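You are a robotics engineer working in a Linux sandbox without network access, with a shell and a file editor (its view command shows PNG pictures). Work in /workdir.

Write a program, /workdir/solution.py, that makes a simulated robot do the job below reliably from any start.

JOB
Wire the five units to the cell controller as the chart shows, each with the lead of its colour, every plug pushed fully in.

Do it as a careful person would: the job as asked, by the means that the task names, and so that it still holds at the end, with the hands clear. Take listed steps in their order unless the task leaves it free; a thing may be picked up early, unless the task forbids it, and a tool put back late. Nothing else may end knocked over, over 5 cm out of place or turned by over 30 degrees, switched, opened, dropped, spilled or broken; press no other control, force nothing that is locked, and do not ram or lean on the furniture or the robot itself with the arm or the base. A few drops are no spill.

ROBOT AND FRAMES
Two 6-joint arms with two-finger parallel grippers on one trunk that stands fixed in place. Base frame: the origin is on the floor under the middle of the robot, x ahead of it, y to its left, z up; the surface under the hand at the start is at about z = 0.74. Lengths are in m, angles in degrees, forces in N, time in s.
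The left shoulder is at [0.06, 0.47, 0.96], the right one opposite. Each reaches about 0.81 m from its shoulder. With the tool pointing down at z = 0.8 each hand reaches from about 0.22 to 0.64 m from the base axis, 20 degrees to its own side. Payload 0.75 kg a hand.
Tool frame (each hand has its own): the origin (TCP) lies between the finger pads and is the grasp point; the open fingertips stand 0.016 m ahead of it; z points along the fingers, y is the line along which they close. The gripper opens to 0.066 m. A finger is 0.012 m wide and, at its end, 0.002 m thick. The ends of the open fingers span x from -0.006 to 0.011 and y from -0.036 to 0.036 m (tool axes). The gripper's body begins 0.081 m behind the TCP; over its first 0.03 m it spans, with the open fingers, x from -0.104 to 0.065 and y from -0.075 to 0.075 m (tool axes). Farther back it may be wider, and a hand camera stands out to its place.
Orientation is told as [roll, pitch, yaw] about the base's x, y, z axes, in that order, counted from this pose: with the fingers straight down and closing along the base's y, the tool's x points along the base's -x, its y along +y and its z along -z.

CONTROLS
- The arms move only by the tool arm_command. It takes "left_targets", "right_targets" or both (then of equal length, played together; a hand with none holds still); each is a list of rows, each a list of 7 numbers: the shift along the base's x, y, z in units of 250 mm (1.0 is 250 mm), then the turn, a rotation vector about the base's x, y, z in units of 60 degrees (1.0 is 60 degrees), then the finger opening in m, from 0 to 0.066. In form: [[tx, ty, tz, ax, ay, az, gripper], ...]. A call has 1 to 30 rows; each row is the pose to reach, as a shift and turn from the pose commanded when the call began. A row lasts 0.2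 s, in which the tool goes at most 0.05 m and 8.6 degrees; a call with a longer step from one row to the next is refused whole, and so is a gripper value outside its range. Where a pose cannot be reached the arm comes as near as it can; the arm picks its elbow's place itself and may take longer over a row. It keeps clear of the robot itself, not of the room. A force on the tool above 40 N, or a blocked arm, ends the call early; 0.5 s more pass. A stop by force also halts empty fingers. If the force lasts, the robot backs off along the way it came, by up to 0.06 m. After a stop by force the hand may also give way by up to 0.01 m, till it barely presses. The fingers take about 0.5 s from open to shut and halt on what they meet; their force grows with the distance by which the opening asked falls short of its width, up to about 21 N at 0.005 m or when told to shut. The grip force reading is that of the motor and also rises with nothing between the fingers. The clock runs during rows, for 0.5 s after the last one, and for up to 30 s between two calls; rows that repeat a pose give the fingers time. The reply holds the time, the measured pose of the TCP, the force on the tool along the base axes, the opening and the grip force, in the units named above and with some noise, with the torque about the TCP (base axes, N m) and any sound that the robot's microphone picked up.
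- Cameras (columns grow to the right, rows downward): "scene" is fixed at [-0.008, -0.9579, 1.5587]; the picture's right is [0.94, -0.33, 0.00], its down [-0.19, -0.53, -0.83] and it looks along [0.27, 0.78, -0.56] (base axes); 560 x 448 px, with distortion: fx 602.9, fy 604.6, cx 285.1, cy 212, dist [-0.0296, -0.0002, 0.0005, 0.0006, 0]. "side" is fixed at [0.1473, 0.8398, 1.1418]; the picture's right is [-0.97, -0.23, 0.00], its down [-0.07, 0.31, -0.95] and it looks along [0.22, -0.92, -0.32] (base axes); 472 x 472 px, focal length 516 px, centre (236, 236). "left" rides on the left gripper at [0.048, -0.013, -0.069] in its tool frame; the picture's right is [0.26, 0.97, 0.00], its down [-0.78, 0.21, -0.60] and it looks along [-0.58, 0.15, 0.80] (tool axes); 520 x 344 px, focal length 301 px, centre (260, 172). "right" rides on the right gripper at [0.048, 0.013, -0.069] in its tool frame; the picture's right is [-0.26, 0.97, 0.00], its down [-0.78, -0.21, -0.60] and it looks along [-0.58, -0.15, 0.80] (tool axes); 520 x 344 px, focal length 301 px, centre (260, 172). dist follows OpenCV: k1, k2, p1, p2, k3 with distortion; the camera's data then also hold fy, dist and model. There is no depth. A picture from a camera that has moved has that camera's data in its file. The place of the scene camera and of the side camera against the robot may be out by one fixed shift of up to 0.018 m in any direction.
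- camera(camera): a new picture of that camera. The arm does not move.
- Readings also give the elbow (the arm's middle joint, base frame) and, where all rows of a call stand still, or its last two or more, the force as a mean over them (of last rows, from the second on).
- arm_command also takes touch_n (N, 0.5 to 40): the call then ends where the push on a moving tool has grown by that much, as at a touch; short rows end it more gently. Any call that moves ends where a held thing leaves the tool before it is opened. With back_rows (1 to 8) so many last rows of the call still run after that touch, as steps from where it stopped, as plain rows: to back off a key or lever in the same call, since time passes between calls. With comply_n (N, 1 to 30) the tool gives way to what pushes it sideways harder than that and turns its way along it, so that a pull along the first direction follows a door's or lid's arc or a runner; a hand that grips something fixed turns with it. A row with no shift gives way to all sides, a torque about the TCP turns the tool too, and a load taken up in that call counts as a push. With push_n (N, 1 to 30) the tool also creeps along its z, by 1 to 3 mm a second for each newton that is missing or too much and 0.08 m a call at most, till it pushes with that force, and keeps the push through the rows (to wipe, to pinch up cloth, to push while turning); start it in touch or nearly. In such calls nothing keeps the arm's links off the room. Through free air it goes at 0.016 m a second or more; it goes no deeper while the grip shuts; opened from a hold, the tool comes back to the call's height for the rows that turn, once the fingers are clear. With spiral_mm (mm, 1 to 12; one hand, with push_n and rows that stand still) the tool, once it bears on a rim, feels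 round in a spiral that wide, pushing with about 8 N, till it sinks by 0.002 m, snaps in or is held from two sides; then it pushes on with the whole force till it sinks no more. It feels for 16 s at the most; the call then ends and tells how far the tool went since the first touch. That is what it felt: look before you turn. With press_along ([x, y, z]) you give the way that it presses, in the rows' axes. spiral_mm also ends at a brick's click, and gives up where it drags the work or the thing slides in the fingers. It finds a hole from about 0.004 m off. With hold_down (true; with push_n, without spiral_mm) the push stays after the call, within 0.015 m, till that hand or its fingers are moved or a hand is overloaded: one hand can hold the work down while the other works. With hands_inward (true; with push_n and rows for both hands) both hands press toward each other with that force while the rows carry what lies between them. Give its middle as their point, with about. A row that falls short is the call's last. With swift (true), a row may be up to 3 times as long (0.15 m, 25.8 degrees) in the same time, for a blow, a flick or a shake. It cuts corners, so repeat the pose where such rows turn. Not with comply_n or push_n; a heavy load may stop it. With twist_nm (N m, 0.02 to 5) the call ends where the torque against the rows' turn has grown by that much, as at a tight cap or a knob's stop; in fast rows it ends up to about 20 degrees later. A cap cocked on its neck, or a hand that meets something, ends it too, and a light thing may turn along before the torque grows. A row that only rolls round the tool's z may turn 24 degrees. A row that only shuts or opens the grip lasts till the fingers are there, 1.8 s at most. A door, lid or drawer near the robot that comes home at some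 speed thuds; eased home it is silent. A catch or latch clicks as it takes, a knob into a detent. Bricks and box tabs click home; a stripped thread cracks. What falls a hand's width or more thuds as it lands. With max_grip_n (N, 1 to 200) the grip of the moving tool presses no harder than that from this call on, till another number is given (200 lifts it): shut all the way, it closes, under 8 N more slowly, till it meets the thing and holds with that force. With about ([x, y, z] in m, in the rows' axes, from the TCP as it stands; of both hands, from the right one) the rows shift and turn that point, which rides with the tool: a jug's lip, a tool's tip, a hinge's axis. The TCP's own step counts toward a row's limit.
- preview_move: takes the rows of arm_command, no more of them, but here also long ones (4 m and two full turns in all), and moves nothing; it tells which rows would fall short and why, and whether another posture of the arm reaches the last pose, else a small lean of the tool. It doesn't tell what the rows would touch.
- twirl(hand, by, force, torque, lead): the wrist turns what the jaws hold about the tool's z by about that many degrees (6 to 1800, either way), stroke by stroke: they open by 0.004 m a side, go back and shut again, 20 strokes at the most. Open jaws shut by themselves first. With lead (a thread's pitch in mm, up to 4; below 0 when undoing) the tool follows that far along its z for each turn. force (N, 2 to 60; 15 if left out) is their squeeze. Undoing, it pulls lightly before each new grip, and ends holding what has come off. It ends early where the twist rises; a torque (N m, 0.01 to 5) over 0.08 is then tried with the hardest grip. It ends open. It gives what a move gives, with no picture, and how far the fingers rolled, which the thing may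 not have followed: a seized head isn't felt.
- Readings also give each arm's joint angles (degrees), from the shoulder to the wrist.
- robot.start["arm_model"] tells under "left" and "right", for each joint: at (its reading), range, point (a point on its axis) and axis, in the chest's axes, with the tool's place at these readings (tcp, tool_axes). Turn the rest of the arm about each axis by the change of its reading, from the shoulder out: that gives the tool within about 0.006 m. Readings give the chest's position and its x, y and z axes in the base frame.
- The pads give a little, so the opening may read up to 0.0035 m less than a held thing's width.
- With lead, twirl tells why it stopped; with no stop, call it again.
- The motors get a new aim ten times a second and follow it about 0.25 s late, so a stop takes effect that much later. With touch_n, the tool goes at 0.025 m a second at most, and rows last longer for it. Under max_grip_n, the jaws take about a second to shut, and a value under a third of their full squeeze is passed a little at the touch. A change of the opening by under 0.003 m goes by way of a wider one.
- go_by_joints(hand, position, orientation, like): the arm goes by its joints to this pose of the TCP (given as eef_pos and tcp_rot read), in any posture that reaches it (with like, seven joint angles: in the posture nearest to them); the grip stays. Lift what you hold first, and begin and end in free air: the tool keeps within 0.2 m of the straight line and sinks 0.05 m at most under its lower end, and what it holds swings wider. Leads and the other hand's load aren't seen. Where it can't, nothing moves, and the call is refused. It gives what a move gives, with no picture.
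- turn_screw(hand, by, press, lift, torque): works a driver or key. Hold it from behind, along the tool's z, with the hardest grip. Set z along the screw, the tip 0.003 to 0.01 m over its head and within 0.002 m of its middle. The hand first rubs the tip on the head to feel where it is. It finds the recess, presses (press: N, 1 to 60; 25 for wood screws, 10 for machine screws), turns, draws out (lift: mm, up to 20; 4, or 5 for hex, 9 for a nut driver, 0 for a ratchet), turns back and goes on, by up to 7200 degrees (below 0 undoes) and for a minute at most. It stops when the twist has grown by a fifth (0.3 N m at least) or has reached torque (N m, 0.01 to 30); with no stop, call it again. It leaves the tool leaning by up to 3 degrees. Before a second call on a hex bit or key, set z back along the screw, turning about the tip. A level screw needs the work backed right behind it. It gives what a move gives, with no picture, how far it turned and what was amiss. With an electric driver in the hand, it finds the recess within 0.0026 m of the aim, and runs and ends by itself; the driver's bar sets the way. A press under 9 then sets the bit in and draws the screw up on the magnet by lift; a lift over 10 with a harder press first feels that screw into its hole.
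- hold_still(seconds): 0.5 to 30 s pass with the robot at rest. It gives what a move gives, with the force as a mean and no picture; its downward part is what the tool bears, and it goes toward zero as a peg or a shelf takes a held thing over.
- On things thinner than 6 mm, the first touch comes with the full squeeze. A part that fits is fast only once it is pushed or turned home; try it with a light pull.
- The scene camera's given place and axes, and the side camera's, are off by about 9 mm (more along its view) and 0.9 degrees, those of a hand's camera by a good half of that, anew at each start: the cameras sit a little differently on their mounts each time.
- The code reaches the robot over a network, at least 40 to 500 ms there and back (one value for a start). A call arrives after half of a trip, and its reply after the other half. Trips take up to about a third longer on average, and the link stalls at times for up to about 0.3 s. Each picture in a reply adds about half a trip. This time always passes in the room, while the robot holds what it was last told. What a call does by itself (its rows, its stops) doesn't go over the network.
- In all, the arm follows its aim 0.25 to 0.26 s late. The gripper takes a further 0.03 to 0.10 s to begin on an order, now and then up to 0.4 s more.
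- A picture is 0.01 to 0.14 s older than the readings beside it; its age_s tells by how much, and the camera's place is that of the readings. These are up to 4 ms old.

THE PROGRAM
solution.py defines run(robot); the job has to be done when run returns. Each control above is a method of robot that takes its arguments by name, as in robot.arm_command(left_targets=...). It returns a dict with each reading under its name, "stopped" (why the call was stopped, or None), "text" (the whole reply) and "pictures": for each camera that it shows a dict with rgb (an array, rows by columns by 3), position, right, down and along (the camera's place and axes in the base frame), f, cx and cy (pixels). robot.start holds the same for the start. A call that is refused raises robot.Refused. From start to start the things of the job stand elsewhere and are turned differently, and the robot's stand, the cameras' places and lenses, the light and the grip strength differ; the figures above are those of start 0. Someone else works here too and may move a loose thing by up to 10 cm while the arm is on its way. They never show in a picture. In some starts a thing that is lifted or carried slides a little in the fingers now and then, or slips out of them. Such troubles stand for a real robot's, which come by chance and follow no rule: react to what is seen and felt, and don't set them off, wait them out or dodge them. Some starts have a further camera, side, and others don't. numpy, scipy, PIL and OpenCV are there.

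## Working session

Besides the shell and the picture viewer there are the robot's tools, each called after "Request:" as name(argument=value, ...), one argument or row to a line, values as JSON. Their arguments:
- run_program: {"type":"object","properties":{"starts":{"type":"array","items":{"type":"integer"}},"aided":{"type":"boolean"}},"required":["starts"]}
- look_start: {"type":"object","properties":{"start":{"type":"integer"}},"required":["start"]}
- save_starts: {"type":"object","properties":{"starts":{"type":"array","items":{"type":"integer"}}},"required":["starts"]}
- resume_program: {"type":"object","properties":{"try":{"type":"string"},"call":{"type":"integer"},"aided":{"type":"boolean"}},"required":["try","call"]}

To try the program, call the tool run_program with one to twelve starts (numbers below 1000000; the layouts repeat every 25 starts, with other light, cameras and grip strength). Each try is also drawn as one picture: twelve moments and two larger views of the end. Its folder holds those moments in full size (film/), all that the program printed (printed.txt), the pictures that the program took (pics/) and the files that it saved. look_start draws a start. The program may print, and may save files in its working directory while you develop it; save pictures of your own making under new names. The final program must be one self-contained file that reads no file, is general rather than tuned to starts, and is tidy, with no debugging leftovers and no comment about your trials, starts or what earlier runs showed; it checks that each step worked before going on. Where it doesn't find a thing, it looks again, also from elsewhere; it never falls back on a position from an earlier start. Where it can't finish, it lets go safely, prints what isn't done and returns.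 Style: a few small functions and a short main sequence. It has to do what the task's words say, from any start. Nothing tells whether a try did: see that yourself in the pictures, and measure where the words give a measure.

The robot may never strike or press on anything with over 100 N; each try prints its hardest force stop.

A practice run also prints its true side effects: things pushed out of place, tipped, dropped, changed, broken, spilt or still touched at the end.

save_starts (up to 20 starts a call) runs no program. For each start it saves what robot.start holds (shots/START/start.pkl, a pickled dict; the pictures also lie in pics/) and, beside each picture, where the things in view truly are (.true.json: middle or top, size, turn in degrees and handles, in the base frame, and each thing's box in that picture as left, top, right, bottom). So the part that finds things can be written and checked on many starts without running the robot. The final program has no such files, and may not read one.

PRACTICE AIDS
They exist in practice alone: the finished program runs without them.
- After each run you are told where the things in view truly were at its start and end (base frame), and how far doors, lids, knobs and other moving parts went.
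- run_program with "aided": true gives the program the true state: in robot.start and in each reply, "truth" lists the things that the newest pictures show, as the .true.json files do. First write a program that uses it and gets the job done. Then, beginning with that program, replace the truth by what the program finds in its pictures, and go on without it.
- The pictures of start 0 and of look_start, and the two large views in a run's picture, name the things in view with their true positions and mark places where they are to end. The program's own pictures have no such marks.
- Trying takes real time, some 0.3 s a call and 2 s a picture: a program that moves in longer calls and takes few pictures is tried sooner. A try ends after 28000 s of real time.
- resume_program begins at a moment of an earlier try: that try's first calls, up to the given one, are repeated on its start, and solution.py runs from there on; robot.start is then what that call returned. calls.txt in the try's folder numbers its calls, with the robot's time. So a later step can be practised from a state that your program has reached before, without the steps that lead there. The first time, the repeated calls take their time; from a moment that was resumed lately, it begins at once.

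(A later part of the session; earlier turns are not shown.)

View /workdir/view/a.png

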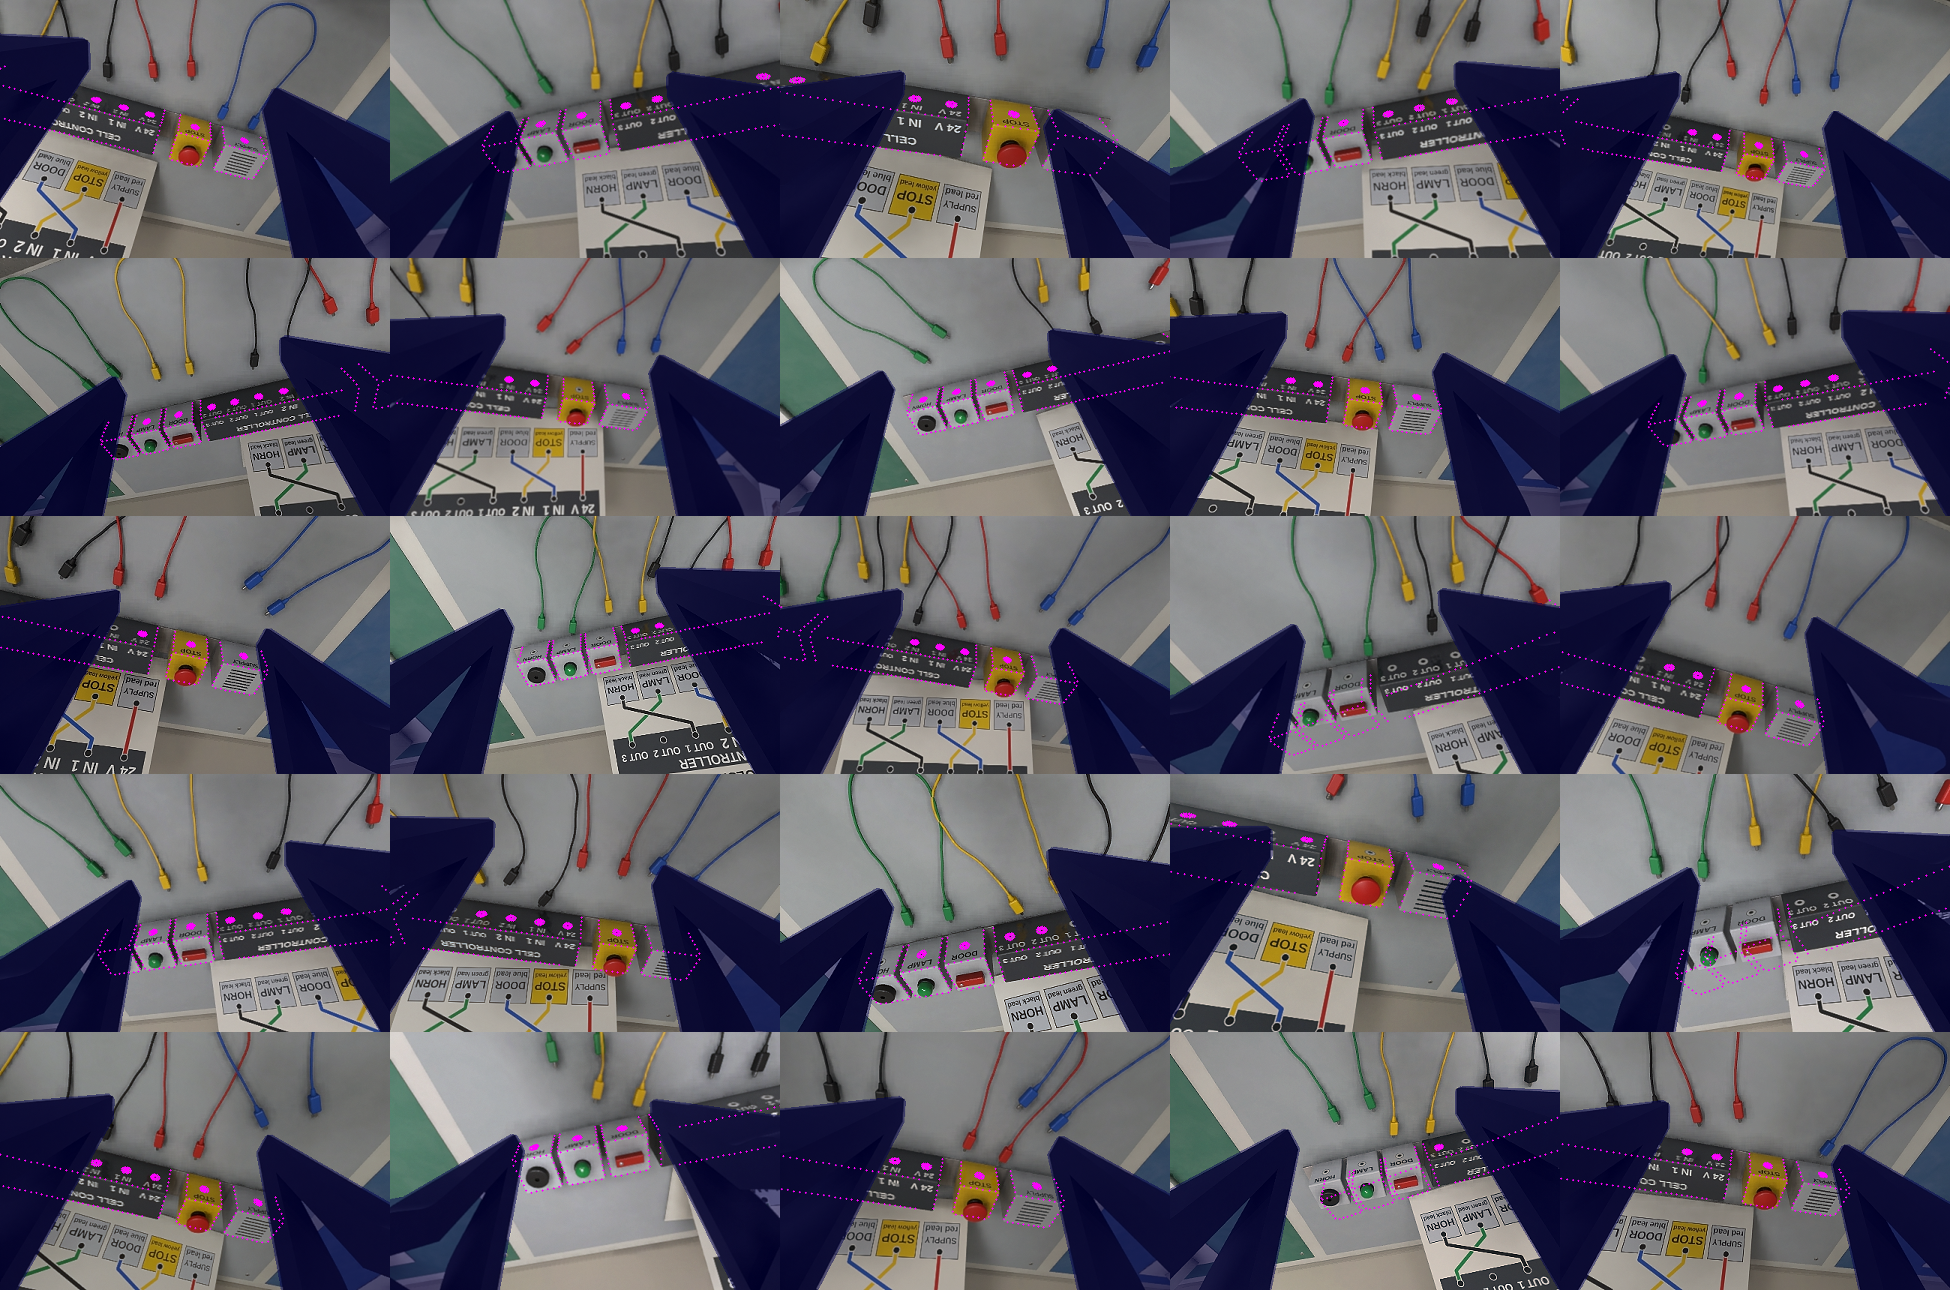

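```bash
cd /workdir && ls -la . src tools runs && cat src/a_geom.py src/b_view.py
```

```text
.:
total 40
drwxr-xr-x  9 agent agent 4096 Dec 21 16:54 .
drwxr-xr-x 22 root  root  4096 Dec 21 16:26 ..
drwxr-xr-x  2 agent agent 4096 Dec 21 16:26 pics
drwxr-xr-x  7 agent agent 4096 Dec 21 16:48 runs
drwxr-xr-x 27 agent agent 4096 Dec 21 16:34 shots
-rw-r--r--  1 agent agent 2509 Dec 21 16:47 solution.py
drwxr-xr-x  2 agent agent 4096 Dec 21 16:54 src
drwxr-xr-x  3 agent agent 4096 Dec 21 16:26 start0
drwxr-xr-x  2 agent agent 4096 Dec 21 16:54 tools
drwxr-xr-x  2 agent agent 4096 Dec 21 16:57 view

runs:
total 28
drwxr-xr-x 7 agent agent 4096 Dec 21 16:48 .
drwxr-xr-x 9 agent agent 4096 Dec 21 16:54 ..
drwxr-xr-x 4 agent agent 4096 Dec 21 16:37 003_start0
drwxr-xr-x 4 agent agent 4096 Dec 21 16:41 004_start0
drwxr-xr-x 4 agent agent 4096 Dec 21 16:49 005_start0
drwxr-xr-x 4 agent agent 4096 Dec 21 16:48 005_start1
drwxr-xr-x 4 agent agent 4096 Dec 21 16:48 005_start2

src:
total 32
drwxr-xr-x 2 agent agent  4096 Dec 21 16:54 .
drwxr-xr-x 9 agent agent  4096 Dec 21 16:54 ..
-rw-r--r-- 1 agent agent  3768 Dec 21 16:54 a_geom.py
-rw-r--r-- 1 agent agent 12161 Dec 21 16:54 b_view.py
-rw-r--r-- 1 agent agent  7047 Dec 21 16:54 c_arm.py

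tools:
total 88
drwxr-xr-x 2 agent agent 4096 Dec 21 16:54 .
drwxr-xr-x 9 agent agent 4096 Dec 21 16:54 ..
-rw-r--r-- 1 agent agent 2901 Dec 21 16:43 ba0.py
-rw-r--r-- 1 agent agent 1190 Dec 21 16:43 ba1.py
-rw-r--r-- 1 agent agent 6395 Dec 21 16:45 ba2.py
-rw-r--r-- 1 agent agent 1288 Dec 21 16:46 cal.py
-rw-r--r-- 1 agent agent 1401 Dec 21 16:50 fing.py
-rw-r--r-- 1 agent agent  407 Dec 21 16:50 fing2.py
-rw-r--r-- 1 agent agent 3878 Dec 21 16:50 fing3.py
-rw-r--r-- 1 agent agent  604 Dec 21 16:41 j.py
-rw-r--r-- 1 agent agent 1380 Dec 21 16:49 j2.py
-rw-r--r-- 1 agent agent 1093 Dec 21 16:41 kin.py
-rw-r--r-- 1 agent agent  733 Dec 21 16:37 mont.py
-rw-r--r-- 1 agent agent 1030 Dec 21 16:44 ortho.py
-rw-r--r-- 1 agent agent  837 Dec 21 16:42 ov.py
-rw-r--r-- 1 agent agent  348 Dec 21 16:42 pics.py
-rw-r--r-- 1 agent agent  684 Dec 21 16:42 rect.py
-rw-r--r-- 1 agent agent  303 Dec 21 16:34 s2.py
-rw-r--r-- 1 agent agent  761 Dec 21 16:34 sheet.py
-rw-r--r-- 1 agent agent 1212 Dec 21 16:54 t1.py
-rw-r--r-- 1 agent agent  483 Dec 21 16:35 tr.py
"""Wire five units to the cell controller as the chart shows.

All places are in the bench frame: its origin lies on the table under the middle
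of the controller's front face, x points into that face, y to the left and z up.
Each arm learns where it stands in that frame from its own hand camera.
"""
import cv2
import numpy as np
from numpy.linalg import inv, norm
from scipy.ndimage import gaussian_filter1d
from scipy.spatial.transform import Rotation

MM = 0.001
DEG = np.pi / 180

# The equipment: middle and half width of each box, and the sockets from left to right.
UNITS = {"SUPPLY": 0.320, "STOP": 0.215, "DOOR": -0.200, "LAMP": -0.275, "HORN": -0.350}
PORTS = {"24 V": 0.125, "IN 1": 0.075, "IN 2": 0.025,
         "OUT 1": -0.025, "OUT 2": -0.075, "OUT 3": -0.125}
SOCKETS = {**UNITS, **PORTS}
BOXES = [(0.320, 0.0446), (0.215, 0.0323), (0.0, 0.1493),
         (-0.200, 0.0323), (-0.275, 0.0323), (-0.350, 0.0323)]
BOX_FOOT, BOX_TOP, BOX_FRONT, BOX_BACK = 0.0054, 0.0731, 0.0012, 0.0698
SOCKET_HEIGHT, HOLE_RADIUS, RING_RADIUS = 0.0417, 0.0033, 0.0074

# A plug, in its own frame: x points along the pin.
PLUG_HALF, PLUG_ROUNDING = 0.0073, 0.0026
PIN_TIP, PLUG_FRONT, PLUG_REAR, BOOT_END = 0.024, 0.014, -0.0132, -0.024

# A finger's outline from the hand camera, in the tool frame and from its pad outward.
FINGER = np.array([[17.9, 21.2, -30], [8.4, 1.85, 16], [7.5, 0, 16],
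                   [-1.3, -0.1, 15.8], [-21.9, 5.6, -40]]) * MM

COLOURS = {"red": (1, -0.8, -0.2), "yellow": (0.3, 0.7, -1), "green": (-0.9, 1, -0.1),
           "blue": (-0.2, -0.8, 1), "black": (-1 / 3, -1 / 3, -1 / 3)}


class Trouble(Exception):
    """A step did not work."""


# ---------------------------------------------------------------- geometry

def pose(place=(0, 0, 0), turn=(0, 0, 0)):
    """The 4 x 4 pose with this place and this rotation vector."""
    matrix = np.eye(4)
    matrix[:3, :3] = cv2.Rodrigues(np.array(turn, float))[0]
    matrix[:3, 3] = place
    return matrix


def flat_pose(x, y, z, yaw):
    return pose((x, y, z), (0, 0, yaw))


def yaw_of(frame):
    return np.arctan2(frame[1, 0], frame[0, 0])


def apply(frame, points):
    return np.asarray(points) @ frame[:3, :3].T + frame[:3, 3]


def gap(goal, start):
    """Shift and rotation vector that lead from one pose to another."""
    turn = Rotation.from_matrix(goal[:3, :3] @ start[:3, :3].T).as_rotvec()
    return np.r_[goal[:3, 3] - start[:3, 3], turn]


def shifted(frame, step):
    """The pose moved by a shift and turned about its own origin, along the outer axes."""
    moved = pose(frame[:3, 3] + step[:3], step[3:] if len(step) > 3 else (0, 0, 0))
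    moved[:3, :3] = moved[:3, :3] @ frame[:3, :3]
    return moved


def circle(x, radius, count=16):
    angles = np.linspace(0, 2 * np.pi, count, endpoint=False)
    return np.c_[np.full(count, x), radius * np.cos(angles), radius * np.sin(angles)]


def line_marks(start, end, count):
    """Points along a line, each with the line's direction."""
    start, end = np.array(start), np.array(end)
    points = start + np.linspace(0.1, 0.9, count)[:, None] * (end - start)
    return np.c_[points, np.tile((end - start) / norm(end - start), (count, 1))]


def block(xs, ys, zs):
    return np.stack(np.meshgrid(xs, ys, zs, indexing="ij"), -1).reshape(-1, 3)


def plug_parts():
    """Points on the rounded body and on the boot of a plug."""
    ball = np.vstack([circle(np.sin(a), np.cos(a), 12) for a in np.linspace(-1.5, 1.5, 9) + 0.02])
    core = np.where(ball > 0, (PLUG_FRONT, PLUG_HALF, PLUG_HALF), (PLUG_REAR, -PLUG_HALF, -PLUG_HALF))
    body = core + PLUG_ROUNDING * (ball - np.where(ball > 0, 1, -1))
    return body, np.vstack([circle(PLUG_REAR, 0.0045), circle(BOOT_END, 0.0026)])


PLUG_PARTS = plug_parts()


# ---------------------------------------------------------------- pictures

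class View:
    """A hand camera's picture, with the camera's pose in the bench frame."""

    def __init__(self, picture, white):
        self.rgb = (picture["rgb"] / white).astype(np.float32)
        self.focal = picture["f"]
        self.centre = np.array([picture["cx"], picture["cy"]]) - 0.5
        self.clear = np.ones(self.rgb.shape[:2], np.float32)
        self.camera = np.eye(4)
        self.seen = []

    def pixels(self, points, frame=None):
        """Where points show; frame leads from their frame to the camera's."""
        local = apply(inv(self.camera) if frame is None else frame, points)
        return local[..., :2] / np.maximum(local[..., 2:], 0.005) * self.focal + self.centre

    def on_plane(self, pixel, height):
        ray = self.camera[:3, :3] @ np.r_[(pixel - self.centre) / self.focal, 1]
        return self.camera[:3, 3] + ray * (height - self.camera[2, 3]) / min(ray[2], -1e-3)

    def normals(self, marks, frame):
        points, along = marks[:, :3], marks[:, 3:]
        step = self.pixels(points + 1e-4 * along, frame) - self.pixels(points, frame)
        return step[:, ::-1] * (1, -1) / (norm(step, axis=1)[:, None] + 1e-9)

    def likeness(self, colour):
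        """How much each pixel looks like a lead of this colour, from 0 to 1."""
        rgb = cv2.GaussianBlur(self.rgb, (0, 0), 0.8)
        bright = rgb.max(2)
        tint = (bright - rgb.min(2)) / (bright + 0.1)
        if colour == "black":
            return np.clip((0.62 - bright) / 0.2, 0, 1) * np.clip((0.3 - tint) / 0.1, 0, 1)
        return np.clip((rgb @ np.float32(COLOURS[colour]) / (bright + 0.1) - 0.12) / 0.16, 0, 1) * hue_is(rgb, colour)


def hue_is(rgb, colour):
    middle = {"red": 0, "yellow": 45, "green": 140, "blue": 220}[colour]
    hue = cv2.cvtColor(rgb, cv2.COLOR_RGB2HSV)[..., 0]
    return abs((hue - middle + 180) % 360 - 180) < 24


def sample(image, pixels):
    """Values of an image at pixels; zero outside it."""
    grid = np.clip(pixels, -1e4, 1e4).astype(np.float32).reshape(len(pixels), -1, 2)
    values = cv2.remap(image, grid, None, cv2.INTER_LINEAR)
    return values.reshape(pixels.shape[:-1] + image.shape[2:])


def paint(image, pixels, value, margin=0):
    """Fill the convex hull of these pixels."""
    hull = cv2.convexHull(np.round(np.clip(pixels, -3000, 3000) * 8).astype(np.int32))
    cv2.fillConvexPoly(image, hull, value, shift=3)
    if margin:
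        cv2.polylines(image, [hull], True, value, 2 * margin, shift=3)


def edge_offsets(view, image, pixels, normals, reach, falling):
    """Distance along each normal to the strongest edge, and how far to trust it."""
    steps = np.arange(-reach - 1, reach + 1.1, 0.5)
    line = pixels[:, None] + normals[:, None] * steps[:, None]
    slope = gaussian_filter1d(sample(image, line), 1.5, axis=1, order=1)
    strength = -slope if falling else norm(slope, axis=2)
    strength = strength * (sample(view.clear, line) > 0.99)
    peak = (strength * (1 - 0.4 * (steps / reach) ** 2))[:, 2:-2].argmax(1) + 2
    before, top, after = (strength[np.arange(len(peak)), peak + k] for k in (-1, 0, 1))
    offsets = steps[peak] + 0.25 * (before - after) / np.minimum(before - 2 * top + after, -1e-6)
    good = (top >= before) & (top >= after) & (np.minimum(before, after) > 0)
    return np.where(good, offsets, 0), good * np.clip((top - 0.008) / 0.02, 0, 1)


def refine(view, frame_of, state, prior, cover, matches):
    """Robust least squares: move the state till model points lie on what was matched to them.

    matches holds the points, and for each a direction in the picture, the matched
    distance along it, a weight and the miss (pixels) beyond which it counts little.
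    """
    points, normals, distances, weights, scale = matches

    def misses(x):
        return (view.pixels(points, frame_of(x)) * normals).sum(1) - distances

    miss, stiffness = misses(state), inv(cover)
    slopes = np.array([misses(state + 1e-6 * d) - miss for d in np.eye(len(state))]).T / 1e-6
    step = np.zeros(len(state))
    for widen in (4, 2, 1, 1):
        trust = weights / (1 + ((miss + slopes @ step) / (scale * widen)) ** 2) ** 2
        known = stiffness + slopes.T @ (slopes * trust[:, None])
        step = -np.linalg.solve(known, slopes.T @ (trust * miss) + stiffness @ (state - prior))
    return state + step, inv(known), trust


def fit_edges(view, image, outline, frame_of, state, prior, cover, reaches):
    """Fit a model's outline to a picture's edges; gives state, covariance and each point's fit."""
    for reach in reaches:
        frame = frame_of(state)
        points, normals, weights = outline(frame)
        pixels = view.pixels(points, frame)
        offsets, found = edge_offsets(view, image, pixels, normals, reach, image.ndim == 2)
        distances = (pixels * normals).sum(1) + offsets
        matches = (points, normals, distances, weights * found, 0.4 + reach / 3)
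        state, left, trust = refine(view, frame_of, state, prior, cover, matches)
    return state, left, (trust / weights)[sample(view.clear, pixels) > 0.99]


def best_guess(score, state, spread, rounds=5, count=300):
    """Random search around a state, narrowing in on the highest score."""
    random = np.random.default_rng(0)
    state, spread = np.array(state, float), np.array(spread, float)
    for _ in range(rounds):
        tries = np.vstack([state, state + spread * random.uniform(-1, 1, (count, len(state)))])
        scores = [score(x) for x in tries]
        state, spread = tries[np.argmax(scores)], spread / 2
    return state, max(scores)


# ---------------------------------------------------------------- fingers

def finger_points(opening):
    return [(FINGER + (0, opening / 2, 0)) * (1, side, 1) for side in (1, -1)]


def fit_mount(view, mount, opening):
    """Correct the camera's pose on the hand by the outline of the open fingers."""
    marks = []
    for points, order in zip(finger_points(opening), (-1, 1)):
        for index, count in ((0, 16), (2, 6), (3, 16)):
            marks.append(line_marks(*points[index:index + 2][::order], count))
    marks = np.vstack(marks)
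    dark = -np.log(view.rgb.mean(2) + 0.15)
    blurred = cv2.GaussianBlur(dark, (0, 0), 2.5)
    outward = view.normals(marks, inv(mount))

    def frame_of(x):
        return inv(shifted(mount, x))

    def score(x):
        pixels = view.pixels(marks[:, :3], frame_of(x))
        sides = pixels + 5 * outward * np.array([-1, 1])[:, None, None]
        inside, outside = sample(blurred, sides)
        return (np.clip(inside - outside, -0.6, 0.6) * sample(view.clear, sides).min(0)).mean()

    shift = best_guess(score, np.zeros(3), [0.016] * 3, count=1000)[0]
    state, _, fit = fit_edges(
        view, -view.rgb.mean(2), lambda frame: (marks[:, :3], view.normals(marks, frame), 1.0), frame_of,
        np.r_[shift, 0, 0, 0], np.zeros(6), np.diag([0.008] * 3 + [0.3 * DEG] * 3) ** 2, (6, 4, 2, 2))
    return shifted(mount, state), fit.mean()


def hide_fingers(view, mount, opening):
    for points, side in zip(finger_points(opening), (1, -1)):
        root = np.array([[0.024, 0.010, -0.045], [0.03, 0.05, -0.045], [-0.03, 0.008, -0.06], [-0.03, 0.05, -0.06]])
        root = (root + (0, opening / 2, 0)) * (1, side, 1)
        paint(view.clear, view.pixels(points, inv(mount)), 0, 2)
        paint(view.clear, view.pixels(np.vstack([points[[0, 4]], root]), inv(mount)), 0, 2)


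# ---------------------------------------------------------------- equipment

def socket_place(name):
    return np.array([0, SOCKETS[name], SOCKET_HEIGHT])


def equipment_marks(sockets, eye):
    """Points on the rings of these sockets and on the boxes' edges, with weights."""
    marks, weights = [], []
    for name in sockets:
        for x, radius in ((-0.0003, HOLE_RADIUS), (0, RING_RADIUS)):
            ring = circle(x, radius)
            marks.append(np.c_[ring + socket_place(name), np.cross((1, 0, 0), ring) / radius])
            plain = radius == HOLE_RADIUS or name in PORTS or name == "STOP"
            weights += [1.0 if plain else 0.2] * len(ring)
    for middle, half in BOXES:
        left, right, count = middle + half, middle - half, int(half / 0.005)
        lines = [((x, left, BOX_TOP), (x, right, BOX_TOP), count) for x in (BOX_FRONT, BOX_BACK)]
        lines += [((BOX_FRONT, y, BOX_FOOT), (BOX_FRONT, y, BOX_TOP), 6) for y in (left, right)]
        lines += [((BOX_FRONT, y, BOX_TOP), (BOX_BACK, y, BOX_TOP), 6) for y in (left, right)]
        marks += [line_marks(*line) for line in lines]
    marks = np.vstack(marks)
    weights = np.r_[weights, np.full(len(marks) - len(weights), 0.3)]
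    shown = (marks[:, 0] < 0.005) | (eye[2] > BOX_TOP + 0.03)
    return marks[shown], weights[shown]


def find_socket(view, name, reach):
    """The pixel of a socket's middle, looked for within reach (m) of its expected place."""
    cell, half = 0.0005, 14
    steps = np.arange(-half - int(reach / cell), half + int(reach / cell) + 1) * cell
    pixels = view.pixels(socket_place(name) + block([0], steps, steps)).reshape(len(steps), -1, 2)
    radius = np.hypot(*np.mgrid[-half:half + 1, -half:half + 1]) * cell
    disc = np.float32(radius < 0.0068)
    pattern = np.float32(np.clip((radius - HOLE_RADIUS) / 0.0012 + 0.5, 0, 1))
    pattern = (pattern - pattern[disc > 0].mean()) * disc
    patch = sample(view.rgb.min(2), pixels)
    total, squares, clear = (cv2.matchTemplate(image, disc, cv2.TM_CCORR) for image in
                             (patch, patch ** 2, sample(view.clear, pixels)))
    spread = np.sqrt(np.maximum(squares - total ** 2 / disc.sum(), 0.05 ** 2 * disc.sum()))
    match = cv2.matchTemplate(patch, pattern, cv2.TM_CCORR) / spread / norm(pattern)
    match *= clear > 0.93 * disc.sum()
    row, column = np.unravel_index(match.argmax(), match.shape)
    return pixels[row + half, column + half] if match.max() > 0.82 else None


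def guess_bench(view):
    """Rough x, y and yaw of the equipment in the frame of the view's camera pose."""
    dark, yellow = view.likeness("black"), view.likeness("yellow")
    maps = np.dstack([dark, yellow, 1 - np.maximum(dark, yellow)]) - 0.5
    maps = cv2.GaussianBlur(maps * view.clear[..., None], (0, 0), 2)
    ys = np.arange(-0.38, 0.37, 0.01)
    top = block([0.01, 0.03, 0.055], ys, [BOX_TOP])
    points = np.vstack([top, block([0], ys, [0.015, 0.028]), block([-0.012, 0.13], ys, [0])])
    kind = np.where(abs(points[:, 1]) < 0.15, 0, np.where(abs(points[:, 1] - UNITS["STOP"]) < 0.033, 1, 2))
    kind[points[:, 2] == 0] = 2
    wanted = np.eye(3)[kind] * (1, 3, 0.5)

    def score(x):
        return (sample(maps, view.pixels(apply(flat_pose(x[0], x[1], 0, x[2]), points))) * wanted).sum()

    return best_guess(score, np.zeros(3), (0.09, 0.16, 16 * DEG), count=1500)[0]


def fit_equipment(view, camera_of, state, cover, sockets):
    """Update an arm's calibration by the sockets and boxes in its picture."""
    def frame_of(x):
        return inv(camera_of(x))

    prior, view.camera = state, camera_of(state)
    tries = np.random.default_rng(0).multivariate_normal(state, cover, 30)
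    frames = [view.camera @ frame_of(x) for x in tries]
    found = {}
    for name in sockets:
        place = socket_place(name)
        doubt = np.std([apply(frame, place) for frame in frames], 0).max()
        pixel = find_socket(view, name, np.clip(4 * doubt, 0.008, 0.02))
        if pixel is not None:
            found[name] = pixel
    view.seen = list(found)
    if found:
        points = np.repeat([socket_place(name) for name in found], 2, 0)
        matches = (points, np.tile(np.eye(2), (len(found), 1)), np.ravel(list(found.values())), 1.0, 8)
        for _ in range(3):
            state = refine(view, frame_of, state, prior, cover, matches)[0]
        marks, weights = equipment_marks(found, view.camera[:3, 3])
        state, cover, _ = fit_edges(
            view, view.rgb, lambda frame: (marks[:, :3], view.normals(marks, frame), weights),
            frame_of, state, prior, cover, (4, 3, 2, 2))
        view.camera = camera_of(state)
    return state, cover
```

```bash
cd /workdir && cat src/c_arm.py && cat tools/t1.py tools/pics.py tools/mont.py && cat solution.py
```

```text
# ---------------------------------------------------------------- arms

JOINTS = [0, 1, 3, 4, 5, 6]
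FINGERS_DOWN = pose(turn=(0, np.pi, 0))
# Half the width of the band in which a joint's friction holds it against its motor.
FRICTION = np.array([0.15, 1.15, 0.38, 0.15, 0.2, 0.1]) * DEG
# An arm's calibration: the bench's x, y, z and yaw, six joint offsets, the hand's shift and turn.
FIRST_GUESS = np.r_[0.52, 0, 0.74, 0, np.zeros(12)]
FIRST_DOUBT = np.r_[0.012, 0.012, 0.003, 3 * DEG, np.array([1, 1, 1, 2.5, 2, 2.5]) * DEG, [0.002] * 3, [0.5 * DEG] * 3]
DRIFT_PER_METRE = np.r_[np.zeros(4), [0.2 * DEG] * 6, [0.002] * 3, [0.5 * DEG] * 3]


class Arm:
    """One arm with its hand camera."""

    def __init__(self, robot, name):
        start, model = robot.start, robot.start["arm_model"][name]
        self.robot, self.name, self.side = robot, name, 1 if name == "left" else -1
        chest = np.array(start["chest position"])
        self.zero = np.radians(model["at"])[JOINTS]
        self.range = np.radians(model["range"])[JOINTS]
        self.pivots = np.array(model["point"])[JOINTS] + chest
        self.axes = np.array(model["axis"])[JOINTS]
        self.axes /= norm(self.axes, axis=1)[:, None]
        self.rest = pose(model["tcp"] + chest, Rotation.from_matrix(np.transpose(model["tool_axes"])).as_rotvec())
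        self.state, self.cover = FIRST_GUESS.copy(), np.diag(FIRST_DOUBT ** 2)
        self.read(start)
        self.command, self.slack = self.chain(self.joints)[0], np.zeros(6)
        self.opening = self.width
        picture = start["pictures"][name]
        axes = np.transpose([picture[key] for key in ("right", "down", "along")])
        self.mount = inv(self.command) @ pose(picture["position"], Rotation.from_matrix(axes).as_rotvec())
        self.white, self.looked_from = np.ones(3), self.tool()

    def chain(self, joints):
        """The tool's pose in the base frame by the arm's model, and its Jacobian."""
        frame, axes, pivots = np.eye(4), [], []
        for axis, pivot, angle in zip(self.axes, self.pivots, joints - self.zero):
            axes.append(frame[:3, :3] @ axis)
            pivots.append(apply(frame, pivot))
            turn = pose(turn=axis * angle)
            turn[:3, 3] = pivot - turn[:3, :3] @ pivot
            frame = frame @ turn
        frame = frame @ self.rest
        return frame, np.c_[np.cross(axes, frame[:3, 3] - pivots), axes].T

    def solve(self, goal, joints):
        """Joint angles near the given ones at which the model gives this pose; and the miss."""
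        weights = np.array([1, 1, 1, 0.2, 0.2, 0.2])
        for _ in range(40):
            frame, jacobian = self.chain(joints)
            miss, jacobian = gap(goal, frame) * weights, jacobian * weights[:, None]
            step = np.linalg.solve(jacobian.T @ jacobian + 1e-4 * np.eye(6), jacobian.T @ miss)
            joints = np.clip(joints + step / max(1, abs(step).max() / 0.3), *self.range.T)
            if norm(miss) < 2e-5:
                break
        return joints, norm(miss)

    def tool(self, state=None):
        """The tool's true pose in the bench frame."""
        x = self.state if state is None else state
        return inv(flat_pose(*x[:4])) @ self.chain(self.joints + x[4:10])[0] @ pose(x[10:13], x[13:])

    def joints_for(self, goal, near):
        x = self.state
        joints, miss = self.solve(flat_pose(*x[:4]) @ goal @ inv(pose(x[10:13], x[13:])), near + x[4:10])
        return joints - x[4:10], miss

    def read(self, reply):
        turn = Rotation.from_euler("xyz", reply[self.name + "_tcp_rot"], degrees=True).as_rotvec()
        reading = pose(reply[self.name + "_eef_pos"], turn) @ FINGERS_DOWN
        self.joints = self.solve(reading, np.radians(reply[self.name + "_joint angles"])[JOINTS])[0]
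        self.width, self.force = reply[self.name + "_width"], np.array(reply[self.name + "_force"])

    def send(self, commands):
        """Play a list of commanded poses; False if the robot stopped early."""
        rows, last = [], self.command
        for command in commands:
            step = gap(command, last)
            parts = int(max(norm(step[:3]) / 0.048, norm(step[3:]) / (8.2 * DEG))) + 1
            rows += [shifted(last, step * (k + 1) / parts) for k in range(parts)]
            last = command
        while rows:
            batch, rows = rows[:30], rows[30:]
            steps = [gap(row, self.command) / ([0.25] * 3 + [60 * DEG] * 3) for row in batch]
            reply = self.robot.arm_command(
                **{self.name + "_targets": [[*map(float, step), float(self.opening)] for step in steps]})
            self.read(reply)
            self.command = batch[-1]
            if reply["stopped"]:
                self.command = self.chain(self.joints + self.slack)[0]
                return False
        return True

    def move(self, *goals, pace=0.025, learn=True):
        """Go through these poses on straight lines, leading each joint by its friction."""
        path, last = [self.joints], self.tool()
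        for goal in goals:
            step = gap(goal, last)
            parts = int(max(norm(step[:3]) / pace, norm(step[3:]) / (6 * DEG))) + 1
            for k in range(parts):
                path.append(self.joints_for(shifted(last, step * (k + 1) / parts), path[-1])[0])
            last = goal
        ways = np.clip(np.diff(path, axis=0) * parts / (0.06 * DEG), -1, 1)
        aims = path[1:] + self.slack + ways * FRICTION
        done = self.send([self.chain(aim)[0] for aim in aims])
        if done and learn:
            lead, went = aims[-1] - self.joints, self.joints - path[0]
            sliding = (abs(went) > 0.1 * DEG) & (abs(ways[-1]) == 1)
            self.slack = np.where(sliding, lead - ways[-1] * FRICTION,
                                  np.clip(self.slack, lead - FRICTION, lead + FRICTION))
        return done

    def settle(self, goal, within=0.001, tries=6, pace=0.01):
        """Move till the readings put the tool at the goal; gives the miss that is left."""
        for _ in range(tries):
            self.move(goal, pace=pace)
            miss = norm(gap(goal, self.tool())[:3])
            if miss < within:
                break
        return miss

    def grip(self, opening):
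        self.opening = opening
        self.send([self.command] * 2)

    def picture(self):
        self.read(self.robot.hold_still(seconds=0.5))
        return self.robot.camera(camera=self.name)["pictures"][self.name]

    def look(self, sockets=SOCKETS):
        """Take a picture and update the calibration by these free sockets."""
        view = View(self.picture(), self.white)
        hide_fingers(view, self.mount, self.width)
        step = gap(self.tool(), self.looked_from)
        self.cover = self.cover + np.diag(DRIFT_PER_METRE ** 2) * (0.01 + norm(step[:3]) + 0.2 * norm(step[3:]))
        self.state, self.cover = fit_equipment(
            view, lambda x: self.tool(x) @ self.mount, self.state, self.cover, sockets)
        self.looked_from = self.tool()
        return view
import sys,pickle,time; sys.path.insert(0,'tools')
from mont import mont
exec(''.join(open(f'src/{n}.py').read() for n in('a_geom','b_view','c_arm')))
np.set_printoptions(precision=1,suppress=True,linewidth=200)
class R: pass
ims=[]
for s in range(25):
    r=R(); r.start=pickle.load(open(f'shots/{s}/start.pkl','rb'))
    for h in('left','right'):
        t=time.time(); a=Arm(r,h); p=r.start['pictures'][h]; a.white=np.median(p['rgb'][:70,150:370].reshape(-1,3),0)
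        v=View(p,a.white); m0=a.mount; a.mount,f=fit_mount(v,a.mount,.066)
        hide_fingers(v,a.mount,.066); v.camera=a.tool()@a.mount
        g=guess_bench(v); a.state[[0,1,3]]+=g
        a.picture=lambda:p; v=a.look(); 
        print(s,h[0],a.white,gap(a.mount,m0)[:3]*1000,round(f,2),g*[1000,1000,57.3],a.state[:4]*[1000,1000,1000,57.3],a.state[4:10]/DEG,len(v.seen),round(time.time()-t,1))
        im=np.clip(v.rgb[...,::-1]*130*(.5+.5*v.clear[...,None])+40*(1-v.clear[...,None])*[1,0,0],0,255).astype('u1')
        for u in v.pixels(equipment_marks(v.seen,v.camera[:3,3])[0][:,:3]): cv2.circle(im,tuple(u.round().astype(int)),1,(255,0,255),-1)
        ims.append(im)
mont(ims[:25],'view/a.png',5,.75); mont(ims[25:],'view/b.png',5,.75)
import glob,json,cv2,numpy as np,os
def loadpic(f):
    p=json.load(open(f[:-4]+'.json')); p={k:(np.array(v) if isinstance(v,list) else v) for k,v in p.items()}
    p['rgb']=cv2.imread(f)[...,::-1].copy(); p['file']=f; return p
def handpics(run):
    return [loadpic(f) for f in sorted(glob.glob(run+'/pics/*.png')) if 'left' in f or 'right' in f]
import sys,cv2,numpy as np,os
def mont(ims,out,cols=3,scale=1.0,labels=None):
    ims=[cv2.resize(i,None,fx=scale,fy=scale,interpolation=cv2.INTER_CUBIC) if scale!=1 else i.copy() for i in ims]
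    h=max(i.shape[0] for i in ims); w=max(i.shape[1] for i in ims)
    rows=(len(ims)+cols-1)//cols
    o=np.zeros((rows*h,cols*w,3),np.uint8)
    for k,i in enumerate(ims):
        if labels: cv2.putText(i,str(labels[k]),(4,14),0,0.5,(0,255,255),1)
        o[k//cols*h:k//cols*h+i.shape[0],k%cols*w:k%cols*w+i.shape[1]]=i
    cv2.imwrite(out,o)
if __name__=='__main__':
    cols=int(sys.argv[1]); sc=float(sys.argv[2]); fs=sys.argv[3:]
    mont([cv2.imread(f) for f in fs],'/workdir/view/a.png',cols,sc,[os.path.basename(f) for f in fs])
import numpy as np
from scipy.spatial.transform import Rotation as Rot
R0=np.diag([-1.,1,-1])
IDX=[0,1,3,4,5,6]
class Kin:
    def __init__(s,start,h):
        m=start['arm_model'][h]; c=np.array(start['chest position'])
        s.at=np.radians(np.array(m['at'])[IDX]); s.pt=np.array(m['point'])[IDX]+c; s.ax=np.array(m['axis'])[IDX]
        s.ax/=np.linalg.norm(s.ax,axis=1)[:,None]
        s.p=np.array(m['tcp'])+c; s.R=Rot.from_matrix(np.array(m['tool_axes']).T).as_matrix()
    def fk(s,q):
        R=np.eye(3); t=np.zeros(3); A=[];P=[]
        for a,p,d in zip(s.ax,s.pt,q-s.at):
            A.append(R@a);P.append(R@p+t)
            r=Rot.from_rotvec(a*d).as_matrix(); t=t+R@(p-r@p); R=R@r
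        tcp=R@s.p+t; A=np.array(A)
        return tcp,R@s.R,np.vstack([np.cross(A,tcp-np.array(P)).T,A.T])
    def ik(s,p,R,q):
        for _ in range(30):
            t,r,J=s.fk(q); e=np.r_[p-t,Rot.from_matrix(R@r.T).as_rotvec()]
            q=q+np.clip(np.linalg.solve(J.T@J+1e-6*np.eye(6),J.T@e),-.3,.3)
        return q
def rpy2R(a): return Rot.from_euler('xyz',a,degrees=True).as_matrix()@R0
import pickle
def run(robot):
    log=[('start',dict(robot.start))]
    K={h:Kin(robot.start,h) for h in('left','right')}
    cmd={h:(np.array(robot.start[h+'_eef_pos']),rpy2R(robot.start[h+'_tcp_rot'])) for h in K}
    def go(T,g=0.066,tag='',hold=0):
        dd={h:(T[h][0]-cmd[h][0],Rot.from_matrix(T[h][1]@cmd[h][1].T).as_rotvec(degrees=True)) for h in T}
        n=max(int(max(np.linalg.norm(d)/.04,np.linalg.norm(rv)/7))+1 for d,rv in dd.values())
        rep=robot.arm_command(**{h+'_targets':[[float(x) for x in (*(d*min(k/n,1)/0.25),*(rv*min(k/n,1)/60),g)] for k in range(1,n+1+hold)] for h,(d,rv) in dd.items()})
        cmd.update(T); e=dict(rep); e['cmd']=dict(cmd); log.append((tag,e)); return rep
    go({h:(np.array([.36,.25*s,.86]),rpy2R([0,20,0])) for h,s in(('left',1),('right',-1))})
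    for g in (.066,.045,.03,.015):
        go(dict(cmd),g,hold=2)
        for h in K: log[-1][1]['pictures'].update(robot.camera(camera=h)['pictures'])
    go({'left':(np.array([.44,.12,.83]),rpy2R([0,-30,0])),'right':(np.array([.42,-.3,.83]),rpy2R([0,-20,0]))})
    q0={h:K[h].ik(*cmd[h],np.radians(np.array(log[-1][1][h+'_joint angles'])[IDX])) for h in K}
    amp=np.radians([.7,2.4,1.6,1.6,1.6,1.6])
    for a in [1,.8,.6,.4,.2,0,-.2,-.4,-.6,-.8,-1,-1,-.8,-.6,-.4,-.2,0,.2,.4,.6,.8,1,1,-1,1,-.8,.8,-.6,.6]:
        go({h:K[h].fk(q0[h]+a*amp)[:2] for h in K},tag='f')
    pickle.dump(log,open('log.pkl','wb'))
```

View /workdir/start0/pics/000_scene.png

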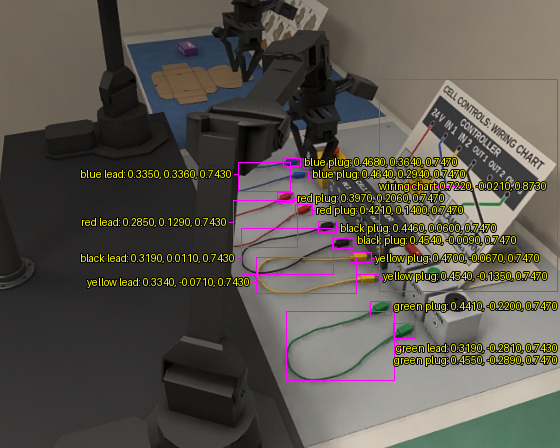

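```bash
cd /workdir && ls runs/004_start0 runs/004_start0/pics shots/0 shots/0/pics && cat shots/0/pics/000_left.true.json | head -c 1500; python tools/mont.py 2 1 shots/0/pics/000_left.png shots/0/pics/000_right.png shots/6/pics/000_left.png shots/6/pics/000_right.png
```

```text
runs/004_start0:
calls.txt
film
film.png
log.pkl
pics
printed.txt
solution.py

runs/004_start0/pics:
000_left.json
000_left.png
000_right.json
000_right.png
000_scene.json
000_scene.png
000_side.json
000_side.png
003_left.json
003_left.png
006_left.json
006_left.png
008_left.json
008_left.png
010_left.json
010_left.png
013_left.json
013_left.png
015_left.json
015_left.png
017_left.json
017_left.png
020_left.json
020_left.png
022_left.json
022_left.png
024_left.json
024_left.png
027_left.json
027_left.png
029_left.json
029_left.png
031_left.json
031_left.png
071_right.json
071_right.png
074_right.json
074_right.png
076_right.json
076_right.png
078_right.json
078_right.png
081_right.json
081_right.png
083_right.json
083_right.png
085_right.json
085_right.png
088_right.json
088_right.png
090_right.json
090_right.png
092_right.json
092_right.png
095_right.json
095_right.png
097_right.json
097_right.png
100_right.json
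100_right.png

shots/0:
pics
start.pkl

shots/0/pics:
000_left.json
000_left.png
000_left.true.json
000_right.json
000_right.png
000_right.true.json
000_scene.json
000_scene.png
000_scene.true.json
000_side.json
000_side.png
000_side.true.json
{"time_s": 0.0, "things": [{"name": "blue lead", "centre": [0.335, 0.336, 0.743], "corners": [[0.263, 0.3, 0.742], [0.443, 0.295, 0.747], [0.446, 0.365, 0.747], [0.263, 0.378, 0.742]], "top_z": 0.747, "box": [303, 4, 422, 152]}, {"name": "blue plug", "centre": [0.468, 0.364, 0.747], "size": [0.015, 0.015, 0.048], "yaw": -93.0, "tilt": 90, "foot_top_z": [0.74, 0.755], "box": [330, 150, 347, 176]}, {"name": "blue plug", "centre": [0.464, 0.294, 0.747], "size": [0.015, 0.015, 0.048], "yaw": -93.0, "tilt": 90, "foot_top_z": [0.74, 0.755], "box": [290, 135, 306, 162]}, {"name": "red lead", "centre": [0.285, 0.129, 0.743], "corners": [[0.204, 0.144, 0.742], [0.227, 0.065, 0.742], [0.4, 0.133, 0.747], [0.376, 0.199, 0.747]], "top_z": 0.747, "box": [180, 0, 263, 76]}, {"name": "red plug", "centre": [0.397, 0.206, 0.747], "size": [0.015, 0.015, 0.048], "yaw": -70.0, "tilt": 90, "foot_top_z": [0.74, 0.755], "box": [249, 73, 261, 108]}, {"name": "red plug", "centre": [0.421, 0.14, 0.747], "size": [0.015, 0.015, 0.048], "yaw": -70.0, "tilt": 90, "foot_top_z": [0.74, 0.755], "box": [197, 75, 211, 109]}, {"name": "black lead", "centre": [0.319, 0.011, 0.743], "corners": [[0.246, 0.04, 0.742], [0.247, -0.035, 0.742], [0.432, -0.009, 0.747], [0.424, 0.057, 0.747]], "top_z": 0.747, "box": [77, 0, 157, 76]}, {"name": "black plug", "centre": [0.446, 0.06, 0.747], "size": [0.015, 0.015, 0.048], "yaw": -83.0, "tilt": 90, "foot_top_z": [0.74, 0.755], "box": [137, 75, 150, 109]}, {"name": "black pl
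```

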